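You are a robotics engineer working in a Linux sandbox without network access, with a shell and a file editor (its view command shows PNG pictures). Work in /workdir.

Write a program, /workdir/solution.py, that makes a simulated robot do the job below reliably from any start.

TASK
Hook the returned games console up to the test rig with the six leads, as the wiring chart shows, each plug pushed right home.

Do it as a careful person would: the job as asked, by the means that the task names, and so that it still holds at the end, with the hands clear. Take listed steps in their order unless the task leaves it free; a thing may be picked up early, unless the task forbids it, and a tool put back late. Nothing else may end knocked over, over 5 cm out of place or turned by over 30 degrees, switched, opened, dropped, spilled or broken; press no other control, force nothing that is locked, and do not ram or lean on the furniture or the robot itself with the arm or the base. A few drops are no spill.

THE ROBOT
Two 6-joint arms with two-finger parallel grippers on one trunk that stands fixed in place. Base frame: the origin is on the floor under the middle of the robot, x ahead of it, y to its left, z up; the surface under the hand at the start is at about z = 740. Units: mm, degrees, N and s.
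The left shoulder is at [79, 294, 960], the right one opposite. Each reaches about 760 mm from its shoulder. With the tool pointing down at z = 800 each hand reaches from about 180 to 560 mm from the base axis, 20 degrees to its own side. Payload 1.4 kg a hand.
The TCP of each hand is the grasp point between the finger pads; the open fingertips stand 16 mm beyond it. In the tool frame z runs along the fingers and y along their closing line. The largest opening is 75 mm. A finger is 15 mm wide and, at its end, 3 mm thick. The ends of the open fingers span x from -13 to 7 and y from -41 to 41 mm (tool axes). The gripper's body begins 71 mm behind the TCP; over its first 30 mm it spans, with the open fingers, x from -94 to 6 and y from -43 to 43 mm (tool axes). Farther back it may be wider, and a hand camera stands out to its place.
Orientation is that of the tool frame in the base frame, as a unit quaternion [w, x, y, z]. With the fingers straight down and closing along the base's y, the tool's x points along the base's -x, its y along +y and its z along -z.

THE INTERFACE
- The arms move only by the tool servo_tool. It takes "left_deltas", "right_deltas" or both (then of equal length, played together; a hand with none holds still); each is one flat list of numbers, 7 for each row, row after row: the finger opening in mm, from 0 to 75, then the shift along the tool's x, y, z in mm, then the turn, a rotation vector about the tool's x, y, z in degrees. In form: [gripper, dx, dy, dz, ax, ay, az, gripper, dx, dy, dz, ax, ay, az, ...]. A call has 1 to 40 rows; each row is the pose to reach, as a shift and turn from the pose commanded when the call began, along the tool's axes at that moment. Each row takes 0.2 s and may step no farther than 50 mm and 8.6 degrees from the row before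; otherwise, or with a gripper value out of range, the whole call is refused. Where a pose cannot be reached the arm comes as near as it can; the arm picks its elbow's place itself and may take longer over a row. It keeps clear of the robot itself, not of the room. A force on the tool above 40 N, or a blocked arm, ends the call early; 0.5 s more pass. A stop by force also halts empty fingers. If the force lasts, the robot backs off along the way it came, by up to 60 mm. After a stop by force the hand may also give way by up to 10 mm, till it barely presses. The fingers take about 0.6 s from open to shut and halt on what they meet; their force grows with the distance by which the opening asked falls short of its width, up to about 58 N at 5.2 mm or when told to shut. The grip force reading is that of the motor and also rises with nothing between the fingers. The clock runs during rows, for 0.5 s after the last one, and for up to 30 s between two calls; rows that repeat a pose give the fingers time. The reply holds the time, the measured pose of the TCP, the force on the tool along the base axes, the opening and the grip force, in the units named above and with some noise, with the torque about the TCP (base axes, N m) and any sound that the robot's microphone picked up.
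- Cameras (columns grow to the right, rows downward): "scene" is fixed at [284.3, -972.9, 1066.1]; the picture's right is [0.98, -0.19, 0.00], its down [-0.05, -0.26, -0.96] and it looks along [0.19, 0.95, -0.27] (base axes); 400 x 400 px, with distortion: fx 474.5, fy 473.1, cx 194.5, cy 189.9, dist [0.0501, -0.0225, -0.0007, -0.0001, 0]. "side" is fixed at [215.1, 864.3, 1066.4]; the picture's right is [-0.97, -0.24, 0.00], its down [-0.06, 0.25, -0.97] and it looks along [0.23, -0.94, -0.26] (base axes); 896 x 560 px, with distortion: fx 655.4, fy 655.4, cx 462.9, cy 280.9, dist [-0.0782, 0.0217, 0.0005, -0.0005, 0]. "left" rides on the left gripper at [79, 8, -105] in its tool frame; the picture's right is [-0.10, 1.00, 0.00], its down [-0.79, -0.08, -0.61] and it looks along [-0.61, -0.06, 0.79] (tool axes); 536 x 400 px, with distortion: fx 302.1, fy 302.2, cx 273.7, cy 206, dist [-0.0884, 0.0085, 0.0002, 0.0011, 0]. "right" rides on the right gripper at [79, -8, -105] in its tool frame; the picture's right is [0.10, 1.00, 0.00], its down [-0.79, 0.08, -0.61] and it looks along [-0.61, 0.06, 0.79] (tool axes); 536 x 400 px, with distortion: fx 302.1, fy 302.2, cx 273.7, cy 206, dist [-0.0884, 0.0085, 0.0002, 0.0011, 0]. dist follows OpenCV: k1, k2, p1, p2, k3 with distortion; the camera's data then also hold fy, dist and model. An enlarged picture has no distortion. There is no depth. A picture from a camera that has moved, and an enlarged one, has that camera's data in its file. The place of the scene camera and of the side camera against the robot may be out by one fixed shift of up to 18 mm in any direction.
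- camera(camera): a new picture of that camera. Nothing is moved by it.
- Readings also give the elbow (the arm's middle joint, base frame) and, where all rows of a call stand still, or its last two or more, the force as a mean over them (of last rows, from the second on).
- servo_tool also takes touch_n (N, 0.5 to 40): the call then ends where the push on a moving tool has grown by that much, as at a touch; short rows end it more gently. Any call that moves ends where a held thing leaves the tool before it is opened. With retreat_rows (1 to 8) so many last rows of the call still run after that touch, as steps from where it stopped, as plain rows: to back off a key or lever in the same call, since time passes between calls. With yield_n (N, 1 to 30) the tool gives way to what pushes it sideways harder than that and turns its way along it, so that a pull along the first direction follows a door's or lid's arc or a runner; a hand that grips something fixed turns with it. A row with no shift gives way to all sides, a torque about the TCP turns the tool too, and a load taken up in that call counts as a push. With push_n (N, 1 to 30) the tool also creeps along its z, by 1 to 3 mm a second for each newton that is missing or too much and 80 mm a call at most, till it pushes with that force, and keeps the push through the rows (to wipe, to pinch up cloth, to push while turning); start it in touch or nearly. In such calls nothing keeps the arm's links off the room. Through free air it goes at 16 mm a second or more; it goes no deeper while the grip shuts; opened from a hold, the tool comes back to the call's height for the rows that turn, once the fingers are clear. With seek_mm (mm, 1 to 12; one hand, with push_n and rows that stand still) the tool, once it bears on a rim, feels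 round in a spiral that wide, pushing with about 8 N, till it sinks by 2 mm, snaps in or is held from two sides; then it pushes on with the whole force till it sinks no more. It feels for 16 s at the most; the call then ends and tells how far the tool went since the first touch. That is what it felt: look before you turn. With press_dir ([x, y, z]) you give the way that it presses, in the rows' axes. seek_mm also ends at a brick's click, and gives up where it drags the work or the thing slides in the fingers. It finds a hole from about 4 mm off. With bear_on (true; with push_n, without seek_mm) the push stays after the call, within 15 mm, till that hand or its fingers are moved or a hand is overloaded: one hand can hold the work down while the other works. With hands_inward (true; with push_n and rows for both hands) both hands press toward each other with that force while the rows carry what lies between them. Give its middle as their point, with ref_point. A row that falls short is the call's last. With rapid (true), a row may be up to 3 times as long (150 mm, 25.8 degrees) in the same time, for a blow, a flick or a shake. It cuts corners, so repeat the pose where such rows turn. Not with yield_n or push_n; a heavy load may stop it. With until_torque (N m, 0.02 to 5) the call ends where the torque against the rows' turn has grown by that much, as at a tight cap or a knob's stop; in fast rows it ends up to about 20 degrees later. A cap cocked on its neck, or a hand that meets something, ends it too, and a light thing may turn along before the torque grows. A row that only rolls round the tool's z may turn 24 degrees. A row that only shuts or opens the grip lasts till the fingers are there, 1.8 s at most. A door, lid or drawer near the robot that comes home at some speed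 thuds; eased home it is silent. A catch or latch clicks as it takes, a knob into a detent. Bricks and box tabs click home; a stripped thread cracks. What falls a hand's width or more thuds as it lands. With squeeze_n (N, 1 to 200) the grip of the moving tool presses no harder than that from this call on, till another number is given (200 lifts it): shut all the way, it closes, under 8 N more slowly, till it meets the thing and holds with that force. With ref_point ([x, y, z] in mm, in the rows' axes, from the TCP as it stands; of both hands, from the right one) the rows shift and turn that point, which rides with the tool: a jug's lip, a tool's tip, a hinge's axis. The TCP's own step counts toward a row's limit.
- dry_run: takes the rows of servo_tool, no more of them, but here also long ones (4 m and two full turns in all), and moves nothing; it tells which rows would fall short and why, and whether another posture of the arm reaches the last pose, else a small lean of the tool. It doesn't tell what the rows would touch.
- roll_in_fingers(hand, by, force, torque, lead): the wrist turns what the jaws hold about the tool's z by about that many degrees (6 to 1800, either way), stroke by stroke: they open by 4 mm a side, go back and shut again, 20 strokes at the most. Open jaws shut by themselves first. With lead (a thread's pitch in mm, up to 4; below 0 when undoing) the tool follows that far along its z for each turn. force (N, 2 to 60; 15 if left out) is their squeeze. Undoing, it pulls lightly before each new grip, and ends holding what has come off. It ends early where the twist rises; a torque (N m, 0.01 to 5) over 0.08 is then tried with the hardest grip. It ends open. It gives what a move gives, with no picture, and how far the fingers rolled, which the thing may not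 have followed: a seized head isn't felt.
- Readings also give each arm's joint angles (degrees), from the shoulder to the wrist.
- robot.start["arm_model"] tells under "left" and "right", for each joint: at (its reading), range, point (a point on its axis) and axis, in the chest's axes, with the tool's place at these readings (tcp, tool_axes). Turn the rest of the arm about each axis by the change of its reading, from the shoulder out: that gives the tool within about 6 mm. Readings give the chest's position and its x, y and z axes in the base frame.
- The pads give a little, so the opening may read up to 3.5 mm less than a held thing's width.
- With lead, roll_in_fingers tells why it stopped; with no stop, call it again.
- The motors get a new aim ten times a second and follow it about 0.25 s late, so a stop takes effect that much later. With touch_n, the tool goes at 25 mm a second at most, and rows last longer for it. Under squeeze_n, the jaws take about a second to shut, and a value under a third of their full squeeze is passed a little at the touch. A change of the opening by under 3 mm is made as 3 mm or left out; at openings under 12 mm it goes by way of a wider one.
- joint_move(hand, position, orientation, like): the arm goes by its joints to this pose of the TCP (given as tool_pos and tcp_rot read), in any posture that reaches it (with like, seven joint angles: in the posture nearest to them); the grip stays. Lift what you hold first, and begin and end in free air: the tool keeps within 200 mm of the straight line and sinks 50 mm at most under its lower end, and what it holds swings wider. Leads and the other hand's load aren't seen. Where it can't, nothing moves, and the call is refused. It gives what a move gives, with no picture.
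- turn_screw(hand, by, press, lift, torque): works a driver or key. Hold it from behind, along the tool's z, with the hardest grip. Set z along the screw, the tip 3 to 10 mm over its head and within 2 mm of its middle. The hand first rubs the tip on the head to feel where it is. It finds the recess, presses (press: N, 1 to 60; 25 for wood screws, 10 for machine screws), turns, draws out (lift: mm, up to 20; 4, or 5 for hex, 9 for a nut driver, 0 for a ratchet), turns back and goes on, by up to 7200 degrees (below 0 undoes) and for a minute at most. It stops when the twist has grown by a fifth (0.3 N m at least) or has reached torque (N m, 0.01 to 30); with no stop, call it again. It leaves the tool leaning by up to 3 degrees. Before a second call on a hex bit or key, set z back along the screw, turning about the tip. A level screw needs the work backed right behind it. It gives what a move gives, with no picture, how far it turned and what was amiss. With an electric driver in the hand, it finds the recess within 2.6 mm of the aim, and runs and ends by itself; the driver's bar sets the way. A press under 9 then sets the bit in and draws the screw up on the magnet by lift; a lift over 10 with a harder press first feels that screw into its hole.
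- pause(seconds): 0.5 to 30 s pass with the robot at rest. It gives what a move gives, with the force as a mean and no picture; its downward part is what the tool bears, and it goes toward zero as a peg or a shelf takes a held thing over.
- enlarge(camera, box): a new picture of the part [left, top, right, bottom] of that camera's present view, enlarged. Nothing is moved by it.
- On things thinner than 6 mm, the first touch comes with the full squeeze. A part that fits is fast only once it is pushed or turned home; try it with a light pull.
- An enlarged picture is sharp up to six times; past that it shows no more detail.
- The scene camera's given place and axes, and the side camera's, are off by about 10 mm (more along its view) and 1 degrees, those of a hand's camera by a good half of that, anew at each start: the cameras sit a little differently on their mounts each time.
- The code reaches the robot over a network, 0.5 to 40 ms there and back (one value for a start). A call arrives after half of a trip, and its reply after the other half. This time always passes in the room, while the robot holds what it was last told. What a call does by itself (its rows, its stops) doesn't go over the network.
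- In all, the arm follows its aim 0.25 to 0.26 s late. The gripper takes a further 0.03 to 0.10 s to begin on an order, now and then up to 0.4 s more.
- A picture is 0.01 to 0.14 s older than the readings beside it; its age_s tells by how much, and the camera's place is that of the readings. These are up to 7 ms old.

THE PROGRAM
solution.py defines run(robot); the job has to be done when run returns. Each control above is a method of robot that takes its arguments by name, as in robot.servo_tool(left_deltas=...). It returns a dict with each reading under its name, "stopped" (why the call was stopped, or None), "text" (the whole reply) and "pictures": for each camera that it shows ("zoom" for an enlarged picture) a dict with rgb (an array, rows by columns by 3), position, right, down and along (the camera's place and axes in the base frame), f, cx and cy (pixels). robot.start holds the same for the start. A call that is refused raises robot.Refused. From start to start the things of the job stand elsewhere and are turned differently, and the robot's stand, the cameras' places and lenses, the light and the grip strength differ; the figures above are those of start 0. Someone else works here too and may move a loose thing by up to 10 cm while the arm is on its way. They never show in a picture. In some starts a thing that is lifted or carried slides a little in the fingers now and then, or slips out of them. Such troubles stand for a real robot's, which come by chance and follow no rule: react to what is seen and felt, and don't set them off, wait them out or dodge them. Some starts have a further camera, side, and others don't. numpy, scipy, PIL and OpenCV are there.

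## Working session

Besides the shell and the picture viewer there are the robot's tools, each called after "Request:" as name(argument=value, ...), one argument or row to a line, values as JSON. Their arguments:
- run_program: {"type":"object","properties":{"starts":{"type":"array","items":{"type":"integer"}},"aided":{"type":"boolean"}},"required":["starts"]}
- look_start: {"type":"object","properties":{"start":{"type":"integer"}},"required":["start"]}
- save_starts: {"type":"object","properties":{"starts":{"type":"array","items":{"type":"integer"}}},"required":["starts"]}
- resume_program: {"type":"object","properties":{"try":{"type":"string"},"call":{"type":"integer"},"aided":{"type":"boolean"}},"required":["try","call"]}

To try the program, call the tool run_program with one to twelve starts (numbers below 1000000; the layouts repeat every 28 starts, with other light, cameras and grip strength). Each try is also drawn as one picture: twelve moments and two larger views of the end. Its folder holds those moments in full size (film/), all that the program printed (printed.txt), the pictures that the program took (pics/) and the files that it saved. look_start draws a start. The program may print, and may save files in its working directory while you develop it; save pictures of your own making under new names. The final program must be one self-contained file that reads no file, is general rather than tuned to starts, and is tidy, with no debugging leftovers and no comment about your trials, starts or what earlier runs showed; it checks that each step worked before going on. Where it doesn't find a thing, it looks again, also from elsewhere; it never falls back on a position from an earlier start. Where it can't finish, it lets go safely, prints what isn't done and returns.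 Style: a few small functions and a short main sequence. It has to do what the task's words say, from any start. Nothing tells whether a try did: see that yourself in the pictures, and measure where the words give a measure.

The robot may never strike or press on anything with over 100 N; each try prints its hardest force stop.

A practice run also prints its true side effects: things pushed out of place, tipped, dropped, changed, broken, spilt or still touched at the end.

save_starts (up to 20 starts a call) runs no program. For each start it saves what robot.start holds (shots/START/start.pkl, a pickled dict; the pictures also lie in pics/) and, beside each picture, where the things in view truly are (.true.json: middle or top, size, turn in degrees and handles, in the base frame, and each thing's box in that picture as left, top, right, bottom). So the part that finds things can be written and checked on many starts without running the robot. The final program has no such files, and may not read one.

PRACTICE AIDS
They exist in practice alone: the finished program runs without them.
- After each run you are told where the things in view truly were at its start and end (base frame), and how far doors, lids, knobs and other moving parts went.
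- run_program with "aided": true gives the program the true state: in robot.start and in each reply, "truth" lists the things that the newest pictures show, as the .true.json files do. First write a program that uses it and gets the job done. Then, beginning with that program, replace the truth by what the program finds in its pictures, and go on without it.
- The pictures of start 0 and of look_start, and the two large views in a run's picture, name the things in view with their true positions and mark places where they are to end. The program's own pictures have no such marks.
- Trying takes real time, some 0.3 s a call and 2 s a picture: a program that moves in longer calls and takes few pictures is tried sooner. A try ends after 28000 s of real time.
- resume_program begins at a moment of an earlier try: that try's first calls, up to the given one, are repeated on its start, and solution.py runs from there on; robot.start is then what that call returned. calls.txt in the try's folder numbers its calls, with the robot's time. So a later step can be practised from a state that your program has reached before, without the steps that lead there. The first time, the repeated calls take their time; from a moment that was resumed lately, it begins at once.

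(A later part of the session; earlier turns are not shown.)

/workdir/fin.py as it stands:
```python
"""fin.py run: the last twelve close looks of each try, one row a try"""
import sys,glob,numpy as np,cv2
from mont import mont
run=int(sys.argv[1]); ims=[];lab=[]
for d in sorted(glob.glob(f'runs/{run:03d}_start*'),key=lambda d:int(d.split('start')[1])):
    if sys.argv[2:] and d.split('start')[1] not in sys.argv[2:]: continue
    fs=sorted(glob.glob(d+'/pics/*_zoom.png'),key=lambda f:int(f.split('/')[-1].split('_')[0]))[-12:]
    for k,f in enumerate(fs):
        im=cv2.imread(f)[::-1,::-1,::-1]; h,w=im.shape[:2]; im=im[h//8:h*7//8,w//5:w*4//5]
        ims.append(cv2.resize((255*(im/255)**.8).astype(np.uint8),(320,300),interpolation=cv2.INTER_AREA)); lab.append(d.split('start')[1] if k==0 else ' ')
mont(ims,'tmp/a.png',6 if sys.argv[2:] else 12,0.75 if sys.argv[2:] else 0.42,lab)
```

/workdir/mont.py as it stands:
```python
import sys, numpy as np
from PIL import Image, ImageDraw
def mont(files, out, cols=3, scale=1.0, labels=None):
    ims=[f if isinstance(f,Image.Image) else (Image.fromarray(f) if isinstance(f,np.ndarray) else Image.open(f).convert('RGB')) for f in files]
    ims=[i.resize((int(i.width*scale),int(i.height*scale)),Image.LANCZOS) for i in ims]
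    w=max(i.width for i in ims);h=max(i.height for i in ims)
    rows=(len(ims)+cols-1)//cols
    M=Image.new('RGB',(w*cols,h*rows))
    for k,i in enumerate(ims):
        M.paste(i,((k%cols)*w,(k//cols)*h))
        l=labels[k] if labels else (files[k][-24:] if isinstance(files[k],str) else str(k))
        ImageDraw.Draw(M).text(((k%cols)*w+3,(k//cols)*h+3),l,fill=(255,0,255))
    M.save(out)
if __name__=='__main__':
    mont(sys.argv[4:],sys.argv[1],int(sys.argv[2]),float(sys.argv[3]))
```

Request:
run_program(
  starts=[348,349,350,351,352,353,354,355,356,357,358,362],
)

```text
start 348: the program ran to its end; ended at 1246 s after 953 calls; force stops 0; side effects: none; picture: runs/058_start348/film.png
truly, at the start (base frame, mm): black lead middle [329.0, 128.0, 742.0]; black plug middle [346.0, 336.0, 746.0], turned -5.0 degrees; black plug middle [312.0, -80.0, 746.0], turned 175.0 degrees; red lead middle [490.0, 205.0, 742.0]; red plug middle [484.0, 413.0, 746.0], turned 2.0 degrees; red plug middle [496.0, -2.0, 746.0], turned -178.0 degrees; green lead middle [433.0, 246.0, 743.0]; green plug middle [429.0, 414.0, 746.0], turned 2.0 degrees; green plug middle [438.0, 78.0, 746.0], turned -178.0 degrees; white lead middle [401.0, -238.0, 742.0]; white plug middle [363.0, -79.0, 745.0], turned 14.0 degrees; white plug middle [439.0, -397.0, 745.0], turned -166.0 degrees; blue lead middle [479.0, -315.0, 742.0]; blue plug middle [465.0, -107.0, 745.0], turned 4.0 degrees; blue plug middle [494.0, -523.0, 745.0], turned -176.0 degrees; yellow lead middle [334.0, -220.0, 742.0]
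truly, at the end (base frame, mm): black lead middle [441.0, 219.0, 763.0]; black plug middle [519.0, 367.0, 774.0], turned -89.0 degrees; black plug middle [520.0, 69.0, 774.0], turned -91.0 degrees; red lead middle [424.0, 143.0, 754.0]; red plug middle [517.0, 262.0, 774.0], turned -90.0 degrees; red plug middle [519.0, 23.0, 773.0], turned -90.0 degrees; green lead middle [450.0, 83.0, 763.0]; green plug middle [523.0, 187.0, 774.0], turned -90.0 degrees; green plug middle [524.0, -23.0, 774.0], turned -90.0 degrees; white lead middle [443.0, -164.0, 761.0]; white plug middle [520.0, -69.0, 774.0], turned -89.0 degrees; white plug middle [518.0, -255.0, 774.0], turned -90.0 degrees; blue lead middle [425.0, -236.0, 754.0]; blue plug middle [520.0, -115.0, 774.0], turned -90.0 degrees; blue plug middle [518.0, -355.0, 774.0], turned -90.0 degrees; yellow lead middle [440.0, -310.0, 763.0]

start 349: the program ran to its end; ended at 1323 s after 993 calls; force stops 0; side effects: none; picture: runs/058_start349/film.png
truly, at the start (base frame, mm): black lead middle [341.0, 207.0, 742.0]; black plug middle [399.0, 407.0, 746.0], turned -16.0 degrees; black plug middle [281.0, 7.0, 746.0], turned 162.0 degrees; red lead middle [480.0, 252.0, 742.0]; red plug middle [480.0, 459.0, 746.0], turned 0.0 degrees; red plug middle [480.0, 45.0, 746.0], turned 180.0 degrees; green lead middle [445.0, 252.0, 743.0]; green plug middle [445.0, 420.0, 746.0], turned 0.0 degrees; green plug middle [445.0, 84.0, 746.0], turned -180.0 degrees; white lead middle [323.0, -162.0, 744.0]; white plug middle [312.0, 0.0, 746.0], turned 5.0 degrees; white plug middle [321.0, -326.0, 745.0], turned 177.0 degrees; blue lead middle [466.0, -240.0, 742.0]; blue plug middle [444.0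, -32.0, 745.0], turned 6.0 degrees; blue plug middle [487.0, -447.0, 745.0], turned -174.0 degrees; yellow lead middle [292.0, -128.0, 742.0]
truly, at the end (base frame, mm): black lead middle [443.0, 267.0, 763.0]; black plug middle [519.0, 417.0, 774.0], turned -89.0 degrees; black plug middle [520.0, 116.0, 774.0], turned -91.0 degrees; red lead middle [425.0, 191.0, 754.0]; red plug middle [517.0, 312.0, 774.0], turned -90.0 degrees; red plug middle [519.0, 69.0, 773.0], turned -90.0 degrees; green lead middle [451.0, 131.0, 763.0]; green plug middle [523.0, 237.0, 774.0], turned -90.0 degrees; green plug middle [524.0, 23.0, 774.0], turned -90.0 degrees; white lead middle [442.0, -116.0, 762.0]; white plug middle [520.0, -23.0, 774.0], turned -89.0 degrees; white plug middle [518.0, -205.0, 774.0], turned -91.0 degrees; blue lead middle [424.0, -185.0, 755.0]; blue plug middle [520.0, -69.0, 773.0], turned -89.0 degrees; blue plug middle [518.0, -305.0, 774.0], turned -90.0 degrees; yellow lead middle [439.0, -260.0, 762.0]

start 350: the program ran to its end; ended at 1365 s after 1004 calls; force stops 1, the hardest at 40 N; side effects: none; picture: runs/058_start350/film.png
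truly, at the start (base frame, mm): black lead middle [341.0, 156.0, 742.0]; black plug middle [328.0, 364.0, 746.0], turned 3.0 degrees; black plug middle [353.0, -53.0, 746.0], turned -177.0 degrees; red lead middle [483.0, 211.0, 742.0]; red plug middle [488.0, 419.0, 746.0], turned -1.0 degrees; red plug middle [478.0, 4.0, 746.0], turned 179.0 degrees; green lead middle [393.0, 219.0, 743.0]; green plug middle [394.0, 387.0, 746.0], turned -1.0 degrees; green plug middle [391.0, 52.0, 746.0], turned 179.0 degrees; white lead middle [445.0, -288.0, 742.0]; white plug middle [445.0, -125.0, 745.0], turned 0.0 degrees; white plug middle [445.0, -451.0, 745.0], turned 180.0 degrees; blue lead middle [473.0, -314.0, 742.0]; blue plug middle [479.0, -106.0, 745.0], turned -2.0 degrees; blue plug middle [466.0, -523.0, 745.0], turned 178.0 degrees; yellow lead middle [308.0, -227.0, 742.0]
truly, at the end (base frame, mm): black lead middle [440.0, 225.0, 758.0]; black plug middle [519.0, 367.0, 774.0], turned -89.0 degrees; black plug middle [520.0, 77.0, 774.0], turned -91.0 degrees; red lead middle [436.0, 143.0, 755.0]; red plug middle [517.0, 262.0, 774.0], turned -90.0 degrees; red plug middle [519.0, 29.0, 774.0], turned -88.0 degrees; green lead middle [450.0, 89.0, 757.0]; green plug middle [523.0, 187.0, 774.0], turned -89.0 degrees; green plug middle [524.0, -15.0, 774.0], turned -91.0 degrees; white lead middle [444.0, -160.0, 761.0]; white plug middle [520.0, -62.0, 774.0], turned -88.0 degrees; white plug middle [518.0, -255.0, 774.0], turned -91.0 degrees; blue lead middle [426.0, -232.0, 754.0]; blue plug middle [520.0, -108.0, 774.0], turned -90.0 degrees; blue plug middle [518.0, -355.0, 774.0], turned -91.0 degrees; yellow lead middle [443.0, -305.0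, 764.0]

start 351: the program ran to its end; ended at 1232 s after 948 calls; force stops 0; side effects: none; picture: runs/058_start351/film.png
truly, at the start (base frame, mm): black lead middle [393.0, 211.0, 742.0]; black plug middle [375.0, 419.0, 746.0], turned 5.0 degrees; black plug middle [411.0, 3.0, 746.0], turned -175.0 degrees; red lead middle [497.0, 243.0, 742.0]; red plug middle [492.0, 450.0, 746.0], turned 1.0 degrees; red plug middle [502.0, 35.0, 746.0], turned -179.0 degrees; green lead middle [360.0, 142.0, 743.0]; green plug middle [345.0, 309.0, 746.0], turned 5.0 degrees; green plug middle [374.0, -25.0, 746.0], turned -175.0 degrees; white lead middle [331.0, -238.0, 742.0]; white plug middle [321.0, -75.0, 745.0], turned 4.0 degrees; white plug middle [341.0, -401.0, 745.0], turned -176.0 degrees; blue lead middle [468.0, -283.0, 742.0]; blue plug middle [455.0, -75.0, 745.0], turned 4.0 degrees; blue plug middle [482.0, -491.0, 745.0], turned -176.0 degrees; yellow lead middle [417.0, -324.0, 742.0]
truly, at the end (base frame, mm): black lead middle [438.0, 224.0, 760.0]; black plug middle [519.0, 367.0, 774.0], turned -90.0 degrees; black plug middle [520.0, 79.0, 774.0], turned -91.0 degrees; red lead middle [422.0, 145.0, 754.0]; red plug middle [517.0, 262.0, 774.0], turned -90.0 degrees; red plug middle [519.0, 33.0, 773.0], turned -90.0 degrees; green lead middle [447.0, 89.0, 765.0]; green plug middle [523.0, 187.0, 774.0], turned -90.0 degrees; green plug middle [524.0, -13.0, 774.0], turned -90.0 degrees; white lead middle [445.0, -158.0, 765.0]; white plug middle [520.0, -59.0, 774.0], turned -89.0 degrees; white plug middle [518.0, -255.0, 774.0], turned -89.0 degrees; blue lead middle [428.0, -227.0, 755.0]; blue plug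 middle [520.0, -105.0, 774.0], turned -89.0 degrees; blue plug middle [518.0, -355.0, 774.0], turned -90.0 degrees; yellow lead middle [444.0, -304.0, 762.0]

start 352: the program ran to its end; ended at 1354 s after 1039 calls; force stops 1, the hardest at 40 N; side effects: none; picture: runs/058_start352/film.png
truly, at the start (base frame, mm): black lead middle [283.0, 74.0, 742.0]; black plug middle [269.0, 283.0, 746.0], turned 4.0 degrees; black plug middle [291.0, -134.0, 746.0], turned 180.0 degrees; red lead middle [486.0, 202.0, 742.0]; red plug middle [482.0, 409.0, 746.0], turned 1.0 degrees; red plug middle [489.0, -6.0, 746.0], turned -179.0 degrees; green lead middle [438.0, 190.0, 743.0]; green plug middle [447.0, 358.0, 746.0], turned -3.0 degrees; green plug middle [430.0, 23.0, 746.0], turned 177.0 degrees; white lead middle [366.0, -180.0, 742.0]; white plug middle [365.0, -16.0, 745.0], turned 0.0 degrees; white plug middle [367.0, -343.0, 745.0], turned -180.0 degrees; blue lead middle [482.0, -318.0, 742.0]; blue plug middle [490.0, -110.0, 745.0], turned -2.0 degrees; blue plug middle [474.0, -527.0, 745.0], turned 178.0 degrees; yellow lead middle [332.0, -272.0, 742.0]
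truly, at the end (base frame, mm): black lead middle [439.0, 224.0, 762.0]; black plug middle [519.0, 367.0, 774.0], turned -89.0 degrees; black plug middle [520.0, 75.0, 774.0], turned -92.0 degrees; red lead middle [423.0, 146.0, 754.0]; red plug middle [517.0, 262.0, 774.0], turned -90.0 degrees; red plug middle [519.0, 29.0, 773.0], turned -90.0 degrees; green lead middle [448.0, 86.0, 762.0]; green plug middle [523.0, 187.0, 774.0], turned -90.0 degrees; green plug middle [524.0, -17.0, 774.0], turned -90.0 degrees; white lead middle [443.0, -162.0, 761.0]; white plug middle [519.0, -65.0, 773.0], turned -85.0 degrees; white plug middle [518.0, -255.0, 774.0], turned -91.0 degrees; blue lead middle [433.0, -241.0, 753.0]; blue plug middle [520.0, -109.0, 774.0], turned -91.0 degrees; blue plug middle [518.0, -355.0, 774.0], turned -89.0 degrees; yellow lead middle [448.0, -307.0, 765.0]

start 353: the program ran to its end; ended at 1715 s after 1234 calls; force stops 0; side effects: none; picture: runs/058_start353/film.png
truly, at the start (base frame, mm): black lead middle [380.0, 53.0, 742.0]; black plug middle [409.0, 259.0, 746.0], turned -8.0 degrees; black plug middle [349.0, -154.0, 746.0], turned 171.0 degrees; red lead middle [496.0, 138.0, 742.0]; red plug middle [489.0, 346.0, 746.0], turned 2.0 degrees; red plug middle [502.0, -69.0, 746.0], turned -178.0 degrees; green lead middle [367.0, 96.0, 743.0]; green plug middle [370.0, 264.0, 746.0], turned 0.0 degrees; green plug middle [360.0, -72.0, 749.0], turned 179.0 degrees; white lead middle [445.0, -369.0, 742.0]; white plug middle [446.0, -206.0, 745.0], turned -1.0 degrees; white plug middle [443.0, -533.0, 745.0], turned 179.0 degrees; blue lead middle [495.0, -382.0, 742.0]; blue plug middle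 [505.0, -174.0, 745.0], turned -3.0 degrees; blue plug middle [485.0, -590.0, 745.0], turned 177.0 degrees; yellow lead middle [420.0, -314.0, 742.0]
truly, at the end (base frame, mm): black lead middle [440.0, 121.0, 761.0]; black plug middle [519.0, 267.0, 774.0], turned -89.0 degrees; black plug middle [520.0, -27.0, 774.0], turned -92.0 degrees; red lead middle [422.0, 40.0, 754.0]; red plug middle [516.0, 161.0, 773.0], turned -88.0 degrees; red plug middle [519.0, -74.0, 773.0], turned -91.0 degrees; green lead middle [449.0, -17.0, 768.0]; green plug middle [523.0, 87.0, 774.0], turned -90.0 degrees; green plug middle [524.0, -120.0, 774.0], turned -91.0 degrees; white lead middle [444.0, -263.0, 762.0]; white plug middle [520.0, -166.0, 774.0], turned -88.0 degrees; white plug middle [519.0, -355.0, 774.0], turned -90.0 degrees; blue lead middle [426.0, -333.0, 754.0]; blue plug middle [520.0, -212.0, 774.0], turned -90.0 degrees; blue plug middle [518.0, -455.0, 773.0], turned -91.0 degrees; yellow lead middle [443.0, -410.0, 763.0]

start 354: the program ran to its end; ended at 1353 s after 990 calls; force stops 0; side effects: none; picture: runs/058_start354/film.png
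truly, at the start (base frame, mm): black lead middle [345.0, 314.0, 743.0]; black plug middle [339.0, 522.0, 746.0], turned 1.0 degrees; black plug middle [381.0, 109.0, 747.0], turned -160.0 degrees; red lead middle [373.0, 237.0, 742.0]; red plug middle [376.0, 444.0, 746.0], turned -1.0 degrees; red plug middle [369.0, 30.0, 746.0], turned -179.0 degrees; green lead middle [453.0, 348.0, 743.0]; green plug middle [460.0, 516.0, 746.0], turned -2.0 degrees; green plug middle [446.0, 180.0, 746.0], turned 178.0 degrees; white lead middle [325.0, -76.0, 742.0]; white plug middle [317.0, 87.0, 745.0], turned 3.0 degrees; white plug middle [334.0, -239.0, 745.0], turned -177.0 degrees; blue lead middle [477.0, -182.0, 742.0]; blue plug middle [470.0, 27.0, 745.0], turned 2.0 degrees; blue plug middle [483.0, -390.0, 745.0], turned -178.0 degrees; yellow lead middle [430.0, -160.0, 742.0]
truly, at the end (base frame, mm): black lead middle [443.0, 313.0, 758.0]; black plug middle [519.0, 467.0, 774.0], turned -90.0 degrees; black plug middle [520.0, 167.0, 774.0], turned -92.0 degrees; red lead middle [436.0, 241.0, 755.0]; red plug middle [517.0, 362.0, 774.0], turned -90.0 degrees; red plug middle [519.0, 120.0, 774.0], turned -89.0 degrees; green lead middle [452.0, 181.0, 759.0]; green plug middle [523.0, 287.0, 774.0], turned -90.0 degrees; green plug middle [524.0, 74.0, 774.0], turned -90.0 degrees; white lead middle [466.0, -71.0, 788.0]; white plug middle [519.0, 27.0, 775.0], turned -86.0 degrees; white plug middle [518.0, -155.0, 774.0], turned -90.0 degrees; blue lead middle [424.0, -134.0, 754.0]; blue plug middle [520.0, -18.0, 773.0], turned -89.0 degrees; blue plug middle [518.0, -255.0, 773.0], turned -90.0 degrees; yellow lead middle [438.0, -211.0, 760.0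]

start 355: the program ran to its end; ended at 1294 s after 978 calls; force stops 0; side effects: none; picture: runs/058_start355/film.png
truly, at the start (base frame, mm): black lead middle [353.0, 151.0, 742.0]; black plug middle [368.0, 359.0, 746.0], turned -4.0 degrees; black plug middle [338.0, -57.0, 746.0], turned 176.0 degrees; red lead middle [483.0, 168.0, 742.0]; red plug middle [479.0, 376.0, 746.0], turned 1.0 degrees; red plug middle [486.0, -39.0, 746.0], turned -179.0 degrees; green lead middle [409.0, 138.0, 743.0]; green plug middle [431.0, 305.0, 746.0], turned -7.0 degrees; green plug middle [387.0, -28.0, 746.0], turned 173.0 degrees; white lead middle [357.0, -293.0, 742.0]; white plug middle [377.0, -131.0, 745.0], turned -3.0 degrees; white plug middle [321.0, -452.0, 745.0], turned 164.0 degrees; blue lead middle [457.0, -335.0, 742.0]; blue plug middle [459.0, -127.0, 745.0], turned -1.0 degrees; blue plug middle [454.0, -544.0, 745.0], turned 179.0 degrees; yellow lead middle [385.0, -349.0, 742.0]
truly, at the end (base frame, mm): black lead middle [441.0, 168.0, 762.0]; black plug middle [519.0, 317.0, 774.0], turned -90.0 degrees; black plug middle [520.0, 20.0, 774.0], turned -92.0 degrees; red lead middle [424.0, 93.0, 754.0]; red plug middle [517.0, 212.0, 774.0], turned -90.0 degrees; red plug middle [519.0, -27.0, 773.0], turned -90.0 degrees; green lead middle [450.0, 33.0, 762.0]; green plug middle [523.0, 137.0, 774.0], turned -90.0 degrees; green plug middle [524.0, -72.0, 774.0], turned -90.0 degrees; white lead middle [443.0, -213.0, 764.0]; white plug middle [520.0, -118.0, 774.0], turned -90.0 degrees; white plug middle [518.0, -305.0, 774.0], turned -90.0 degrees; blue lead middle [425.0, -282.0, 755.0]; blue plug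 middle [520.0, -165.0, 773.0], turned -89.0 degrees; blue plug middle [518.0, -405.0, 774.0], turned -90.0 degrees; yellow lead middle [440.0, -359.0, 761.0]

start 356: the program ran to its end; ended at 1400 s after 1030 calls; force stops 0; side effects: none; picture: runs/058_start356/film.png
truly, at the start (base frame, mm): black lead middle [378.0, 137.0, 742.0]; black plug middle [376.0, 346.0, 746.0], turned 0.0 degrees; black plug middle [379.0, -72.0, 746.0], turned -180.0 degrees; red lead middle [500.0, 99.0, 742.0]; red plug middle [500.0, 307.0, 746.0], turned 0.0 degrees; red plug middle [499.0, -108.0, 746.0], turned 180.0 degrees; green lead middle [445.0, 74.0, 743.0]; green plug middle [460.0, 241.0, 746.0], turned -5.0 degrees; green plug middle [431.0, -94.0, 746.0], turned 175.0 degrees; white lead middle [316.0, -313.0, 742.0]; white plug middle [354.0, -154.0, 745.0], turned -14.0 degrees; white plug middle [278.0, -472.0, 745.0], turned 166.0 degrees; blue lead middle [458.0, -391.0, 742.0]; blue plug middle [448.0, -183.0, 745.0], turned 3.0 degrees; blue plug middle [469.0, -600.0, 745.0], turned -177.0 degrees; yellow lead middle [412.0, -385.0, 742.0]
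truly, at the end (base frame, mm): black lead middle [440.0, 122.0, 759.0]; black plug middle [519.0, 267.0, 774.0], turned -90.0 degrees; black plug middle [520.0, -24.0, 774.0], turned -91.0 degrees; red lead middle [436.0, 39.0, 757.0]; red plug middle [517.0, 162.0, 773.0], turned -91.0 degrees; red plug middle [519.0, -71.0, 774.0], turned -88.0 degrees; green lead middle [450.0, -13.0, 758.0]; green plug middle [523.0, 87.0, 774.0], turned -90.0 degrees; green plug middle [524.0, -116.0, 774.0], turned -91.0 degrees; white lead middle [444.0, -260.0, 765.0]; white plug middle [520.0, -163.0, 774.0], turned -89.0 degrees; white plug middle [518.0, -355.0, 774.0], turned -90.0 degrees; blue lead middle [425.0, -332.0, 754.0]; blue plug middle [519.0, -210.0, 773.0], turned -85.0 degrees; blue plug middle [518.0, -455.0, 774.0], turned -91.0 degrees; yellow lead middle [443.0, -406.0, 762.0]

start 357: the program ran to its end; ended at 1327 s after 975 calls; force stops 0; side effects: none; picture: runs/058_start357/film.png
truly, at the start (base frame, mm): black lead middle [377.0, 158.0, 742.0]; black plug middle [371.0, 367.0, 746.0], turned 5.0 degrees; black plug middle [367.0, -50.0, 746.0], turned 176.0 degrees; red lead middle [490.0, 256.0, 742.0]; red plug middle [494.0, 463.0, 746.0], turned -1.0 degrees; red plug middle [486.0, 48.0, 746.0], turned 179.0 degrees; green lead middle [416.0, 291.0, 743.0]; green plug middle [386.0, 456.0, 746.0], turned 10.0 degrees; green plug middle [446.0, 126.0, 746.0], turned -170.0 degrees; white lead middle [450.0, -188.0, 742.0]; white plug middle [445.0, -24.0, 745.0], turned 2.0 degrees; white plug middle [455.0, -351.0, 745.0], turned -178.0 degrees; blue lead middle [500.0, -254.0, 742.0]; blue plug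 middle [508.0, -45.0, 745.0], turned -2.0 degrees; blue plug middle [491.0, -462.0, 745.0], turned 178.0 degrees; yellow lead middle [365.0, -181.0, 742.0]
truly, at the end (base frame, mm): black lead middle [440.0, 271.0, 762.0]; black plug middle [519.0, 417.0, 774.0], turned -89.0 degrees; black plug middle [520.0, 123.0, 774.0], turned -91.0 degrees; red lead middle [423.0, 195.0, 754.0]; red plug middle [517.0, 312.0, 774.0], turned -90.0 degrees; red plug middle [519.0, 76.0, 774.0], turned -90.0 degrees; green lead middle [449.0, 135.0, 763.0]; green plug middle [523.0, 237.0, 774.0], turned -90.0 degrees; green plug middle [524.0, 30.0, 774.0], turned -90.0 degrees; white lead middle [443.0, -112.0, 761.0]; white plug middle [520.0, -16.0, 774.0], turned -88.0 degrees; white plug middle [518.0, -205.0, 774.0], turned -90.0 degrees; blue lead middle [426.0, -183.0, 754.0]; blue plug middle [520.0, -62.0, 773.0], turned -90.0 degrees; blue plug middle [518.0, -305.0, 774.0], turned -91.0 degrees; yellow lead middle [441.0, -257.0, 763.0]

start 358: the program ran to its end; ended at 1375 s after 1020 calls; force stops 0; side effects: none; picture: runs/058_start358/film.png
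truly, at the start (base frame, mm): black lead middle [395.0, 128.0, 742.0]; black plug middle [412.0, 336.0, 746.0], turned -5.0 degrees; black plug middle [377.0, -80.0, 746.0], turned 175.0 degrees; red lead middle [426.0, -11.0, 743.0]; red plug middle [487.0, 188.0, 746.0], turned -17.0 degrees; red plug middle [369.0, -210.0, 746.0], turned 164.0 degrees; green lead middle [468.0, 58.0, 743.0]; green plug middle [439.0, 223.0, 746.0], turned 9.0 degrees; green plug middle [496.0, -107.0, 746.0], turned -170.0 degrees; white lead middle [442.0, -368.0, 742.0]; white plug middle [445.0, -204.0, 745.0], turned -1.0 degrees; white plug middle [439.0, -531.0, 745.0], turned 179.0 degrees; blue lead middle [480.0, -388.0, 742.0]; blue plug middle [480.0, -179.0, 745.0], turned 0.0 degrees; blue plug middle [480.0, -596.0, 745.0], turned -180.0 degrees; yellow lead middle [392.0, -321.0, 742.0]
truly, at the end (base frame, mm): black lead middle [444.0, 117.0, 760.0]; black plug middle [519.0, 267.0, 774.0], turned -90.0 degrees; black plug middle [520.0, -34.0, 774.0], turned -91.0 degrees; red lead middle [439.0, 22.0, 757.0]; red plug middle [517.0, 162.0, 774.0], turned -90.0 degrees; red plug middle [519.0, -81.0, 774.0], turned -89.0 degrees; green lead middle [454.0, -17.0, 758.0]; green plug middle [523.0, 87.0, 774.0], turned -89.0 degrees; green plug middle [524.0, -126.0, 774.0], turned -91.0 degrees; white lead middle [443.0, -268.0, 759.0]; white plug middle [520.0, -173.0, 773.0], turned -88.0 degrees; white plug middle [519.0, -355.0, 774.0], turned -90.0 degrees; blue lead middle [424.0, -333.0, 755.0]; blue plug middle [520.0, -218.0, 773.0], turned -89.0 degrees; blue plug middle [519.0, -454.0, 774.0], turned -91.0 degrees; yellow lead middle [439.0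, -412.0, 762.0]

start 362: the program ran to its end; ended at 2367 s after 1484 calls; force stops 2, the hardest at 40 N; side effects: none; picture: runs/058_start362/film.png
truly, at the start (base frame, mm): black lead middle [306.0, 84.0, 742.0]; black plug middle [327.0, 291.0, 746.0], turned -6.0 degrees; black plug middle [286.0, -124.0, 746.0], turned 174.0 degrees; red lead middle [480.0, 152.0, 742.0]; red plug middle [480.0, 360.0, 746.0], turned 0.0 degrees; red plug middle [480.0, -55.0, 746.0], turned -180.0 degrees; green lead middle [439.0, 173.0, 743.0]; green plug middle [445.0, 341.0, 746.0], turned -2.0 degrees; green plug middle [432.0, 5.0, 746.0], turned 178.0 degrees; white lead middle [388.0, -311.0, 742.0]; white plug middle [340.0, -154.0, 745.0], turned 13.0 degrees; white plug middle [434.0, -468.0, 745.0], turned -168.0 degrees; blue lead middle [472.0, -363.0, 742.0]; blue plug middle [474.0, -154.0, 745.0], turned 0.0 degrees; blue plug middle [471.0, -571.0, 745.0], turned 180.0 degrees; yellow lead middle [366.0, -346.0, 744.0]
truly, at the end (base frame, mm): black lead middle [437.0, 176.0, 762.0]; black plug middle [518.0, 317.0, 774.0], turned -89.0 degrees; black plug middle [520.0, 30.0, 774.0], turned -92.0 degrees; red lead middle [427.0, 88.0, 755.0]; red plug middle [517.0, 212.0, 774.0], turned -90.0 degrees; red plug middle [518.0, -16.0, 774.0], turned -92.0 degrees; green lead middle [469.0, 34.0, 774.0]; green plug middle [523.0, 137.0, 774.0], turned -90.0 degrees; green plug middle [524.0, -63.0, 774.0], turned -90.0 degrees; white lead middle [482.0, -201.0, 770.0]; white plug middle [518.0, -110.0, 773.0], turned -85.0 degrees; white plug middle [518.0, -303.0, 773.0], turned -94.0 degrees; blue lead middle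 [427.0, -276.0, 760.0]; blue plug middle [520.0, -155.0, 774.0], turned -88.0 degrees; blue plug middle [519.0, -405.0, 774.0], turned -90.0 degrees; yellow lead middle [467.0, -341.0, 768.0]
```

```bash
cd /workdir && cmp solution.py sol054_final.py && cmp solution.py runs/058_start362/solution.py && echo same; for d in runs/058_start*; do echo "== $d: $(wc -c < $d/printed.txt) bytes printed"; cat $d/printed.txt; done; python3 fin.py 58
```

```text
same
== runs/058_start348: 0 bytes printed
== runs/058_start349: 0 bytes printed
== runs/058_start350: 0 bytes printed
== runs/058_start351: 0 bytes printed
== runs/058_start352: 0 bytes printed
== runs/058_start353: 0 bytes printed
== runs/058_start354: 0 bytes printed
== runs/058_start355: 0 bytes printed
== runs/058_start356: 0 bytes printed
== runs/058_start357: 0 bytes printed
== runs/058_start358: 0 bytes printed
== runs/058_start362: 0 bytes printed
```

View /workdir/tmp/a.png

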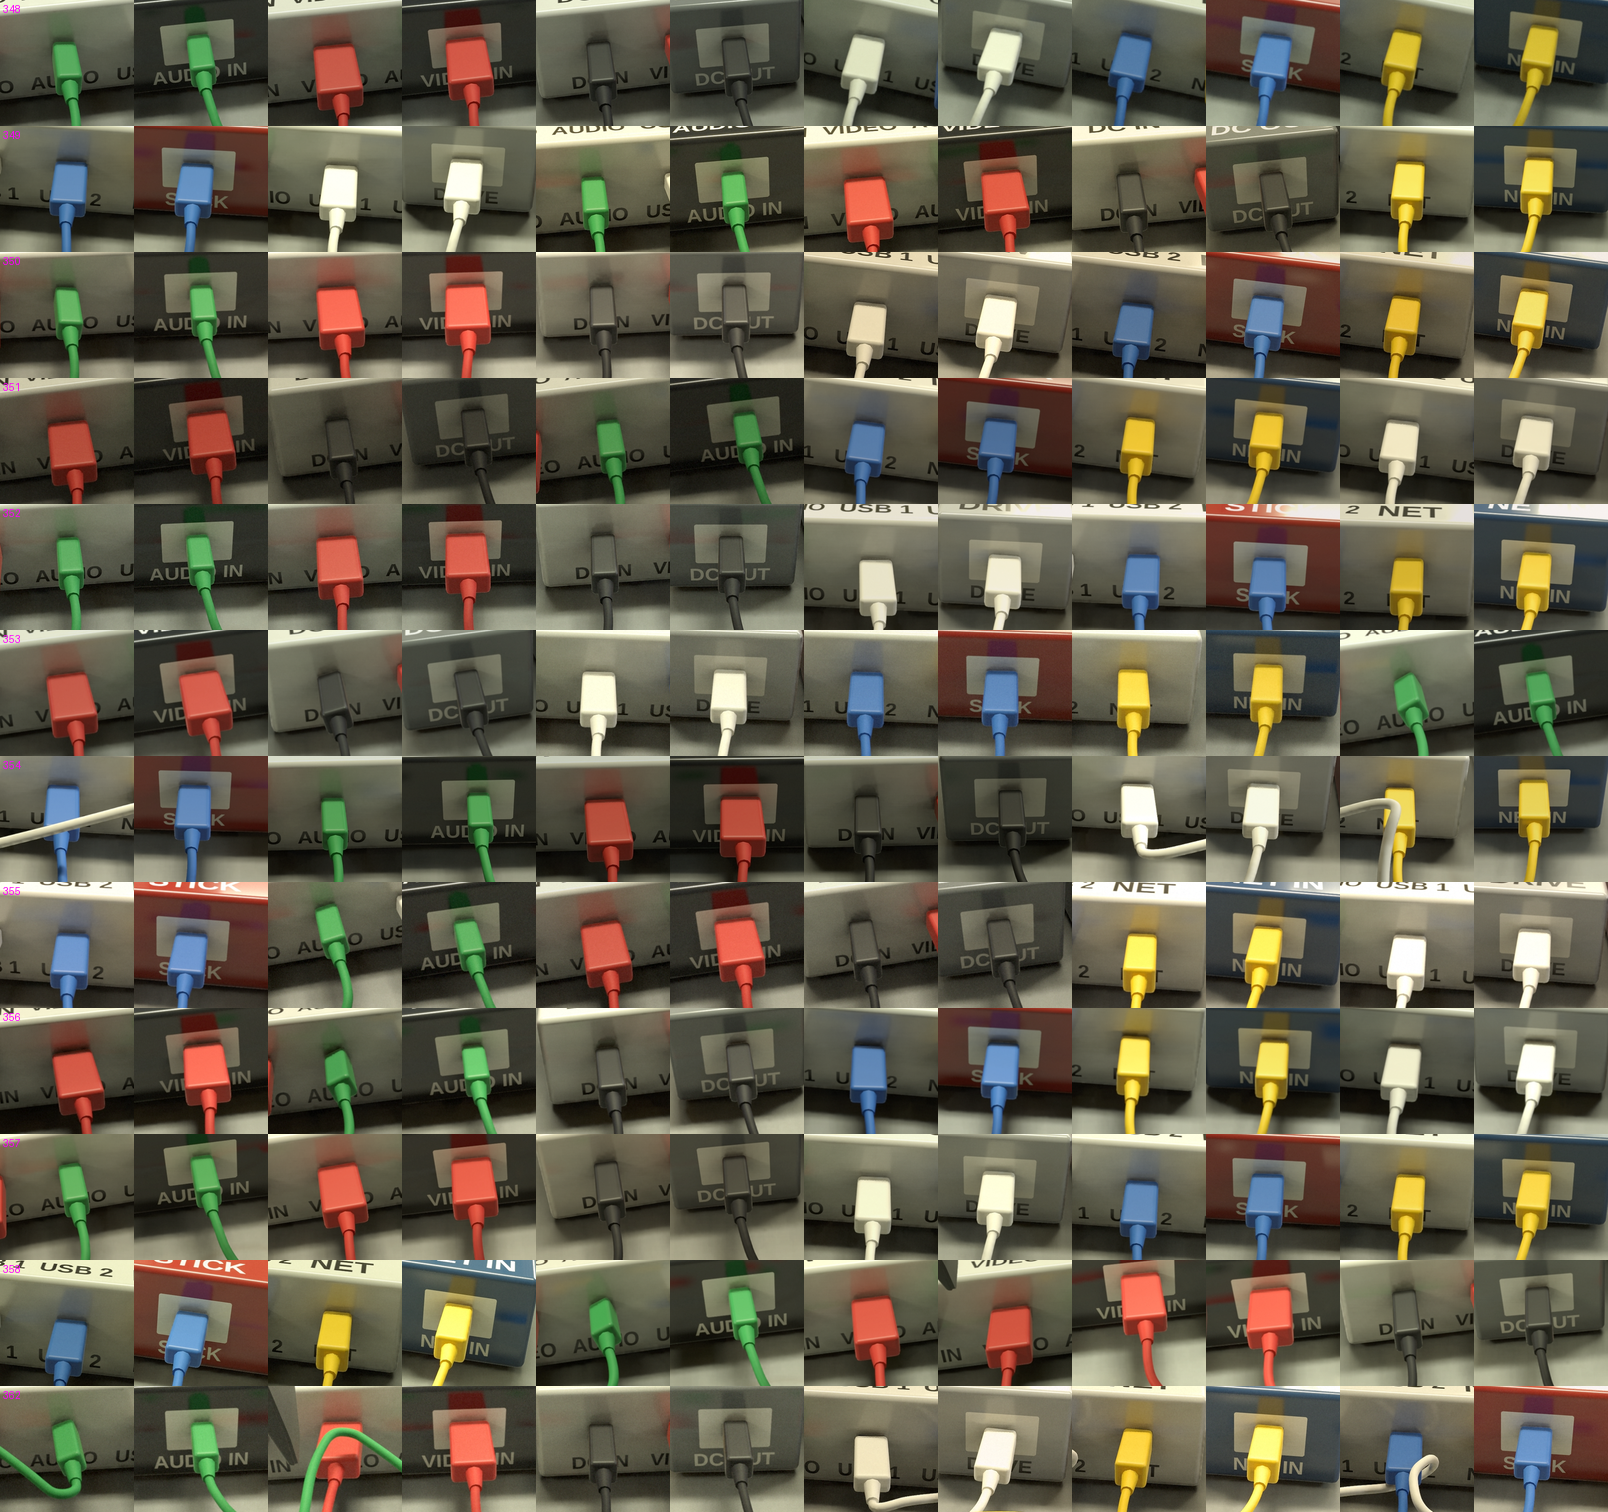

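View /workdir/runs/058_start362/film.png

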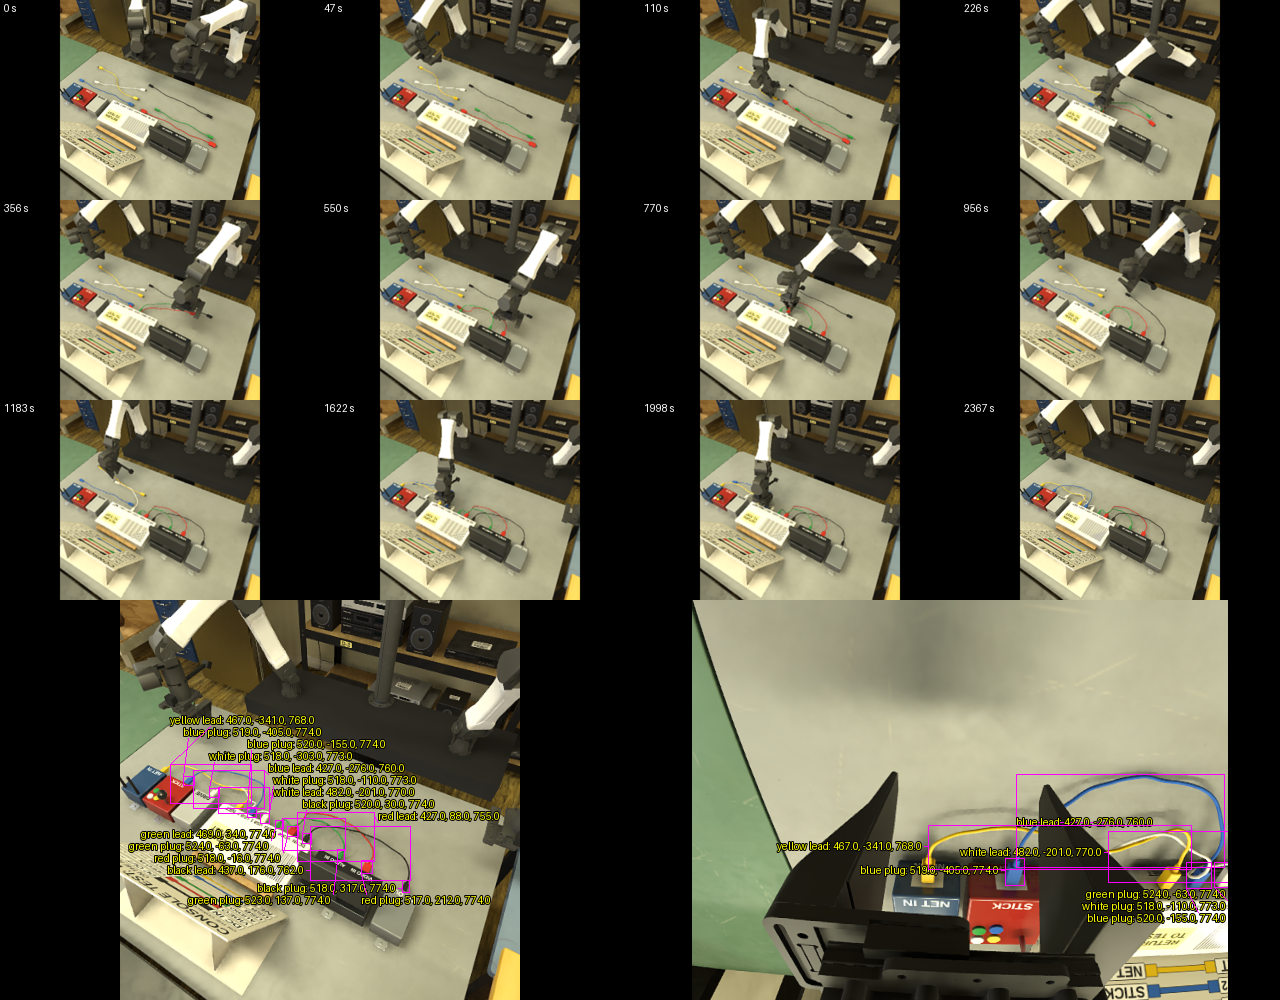

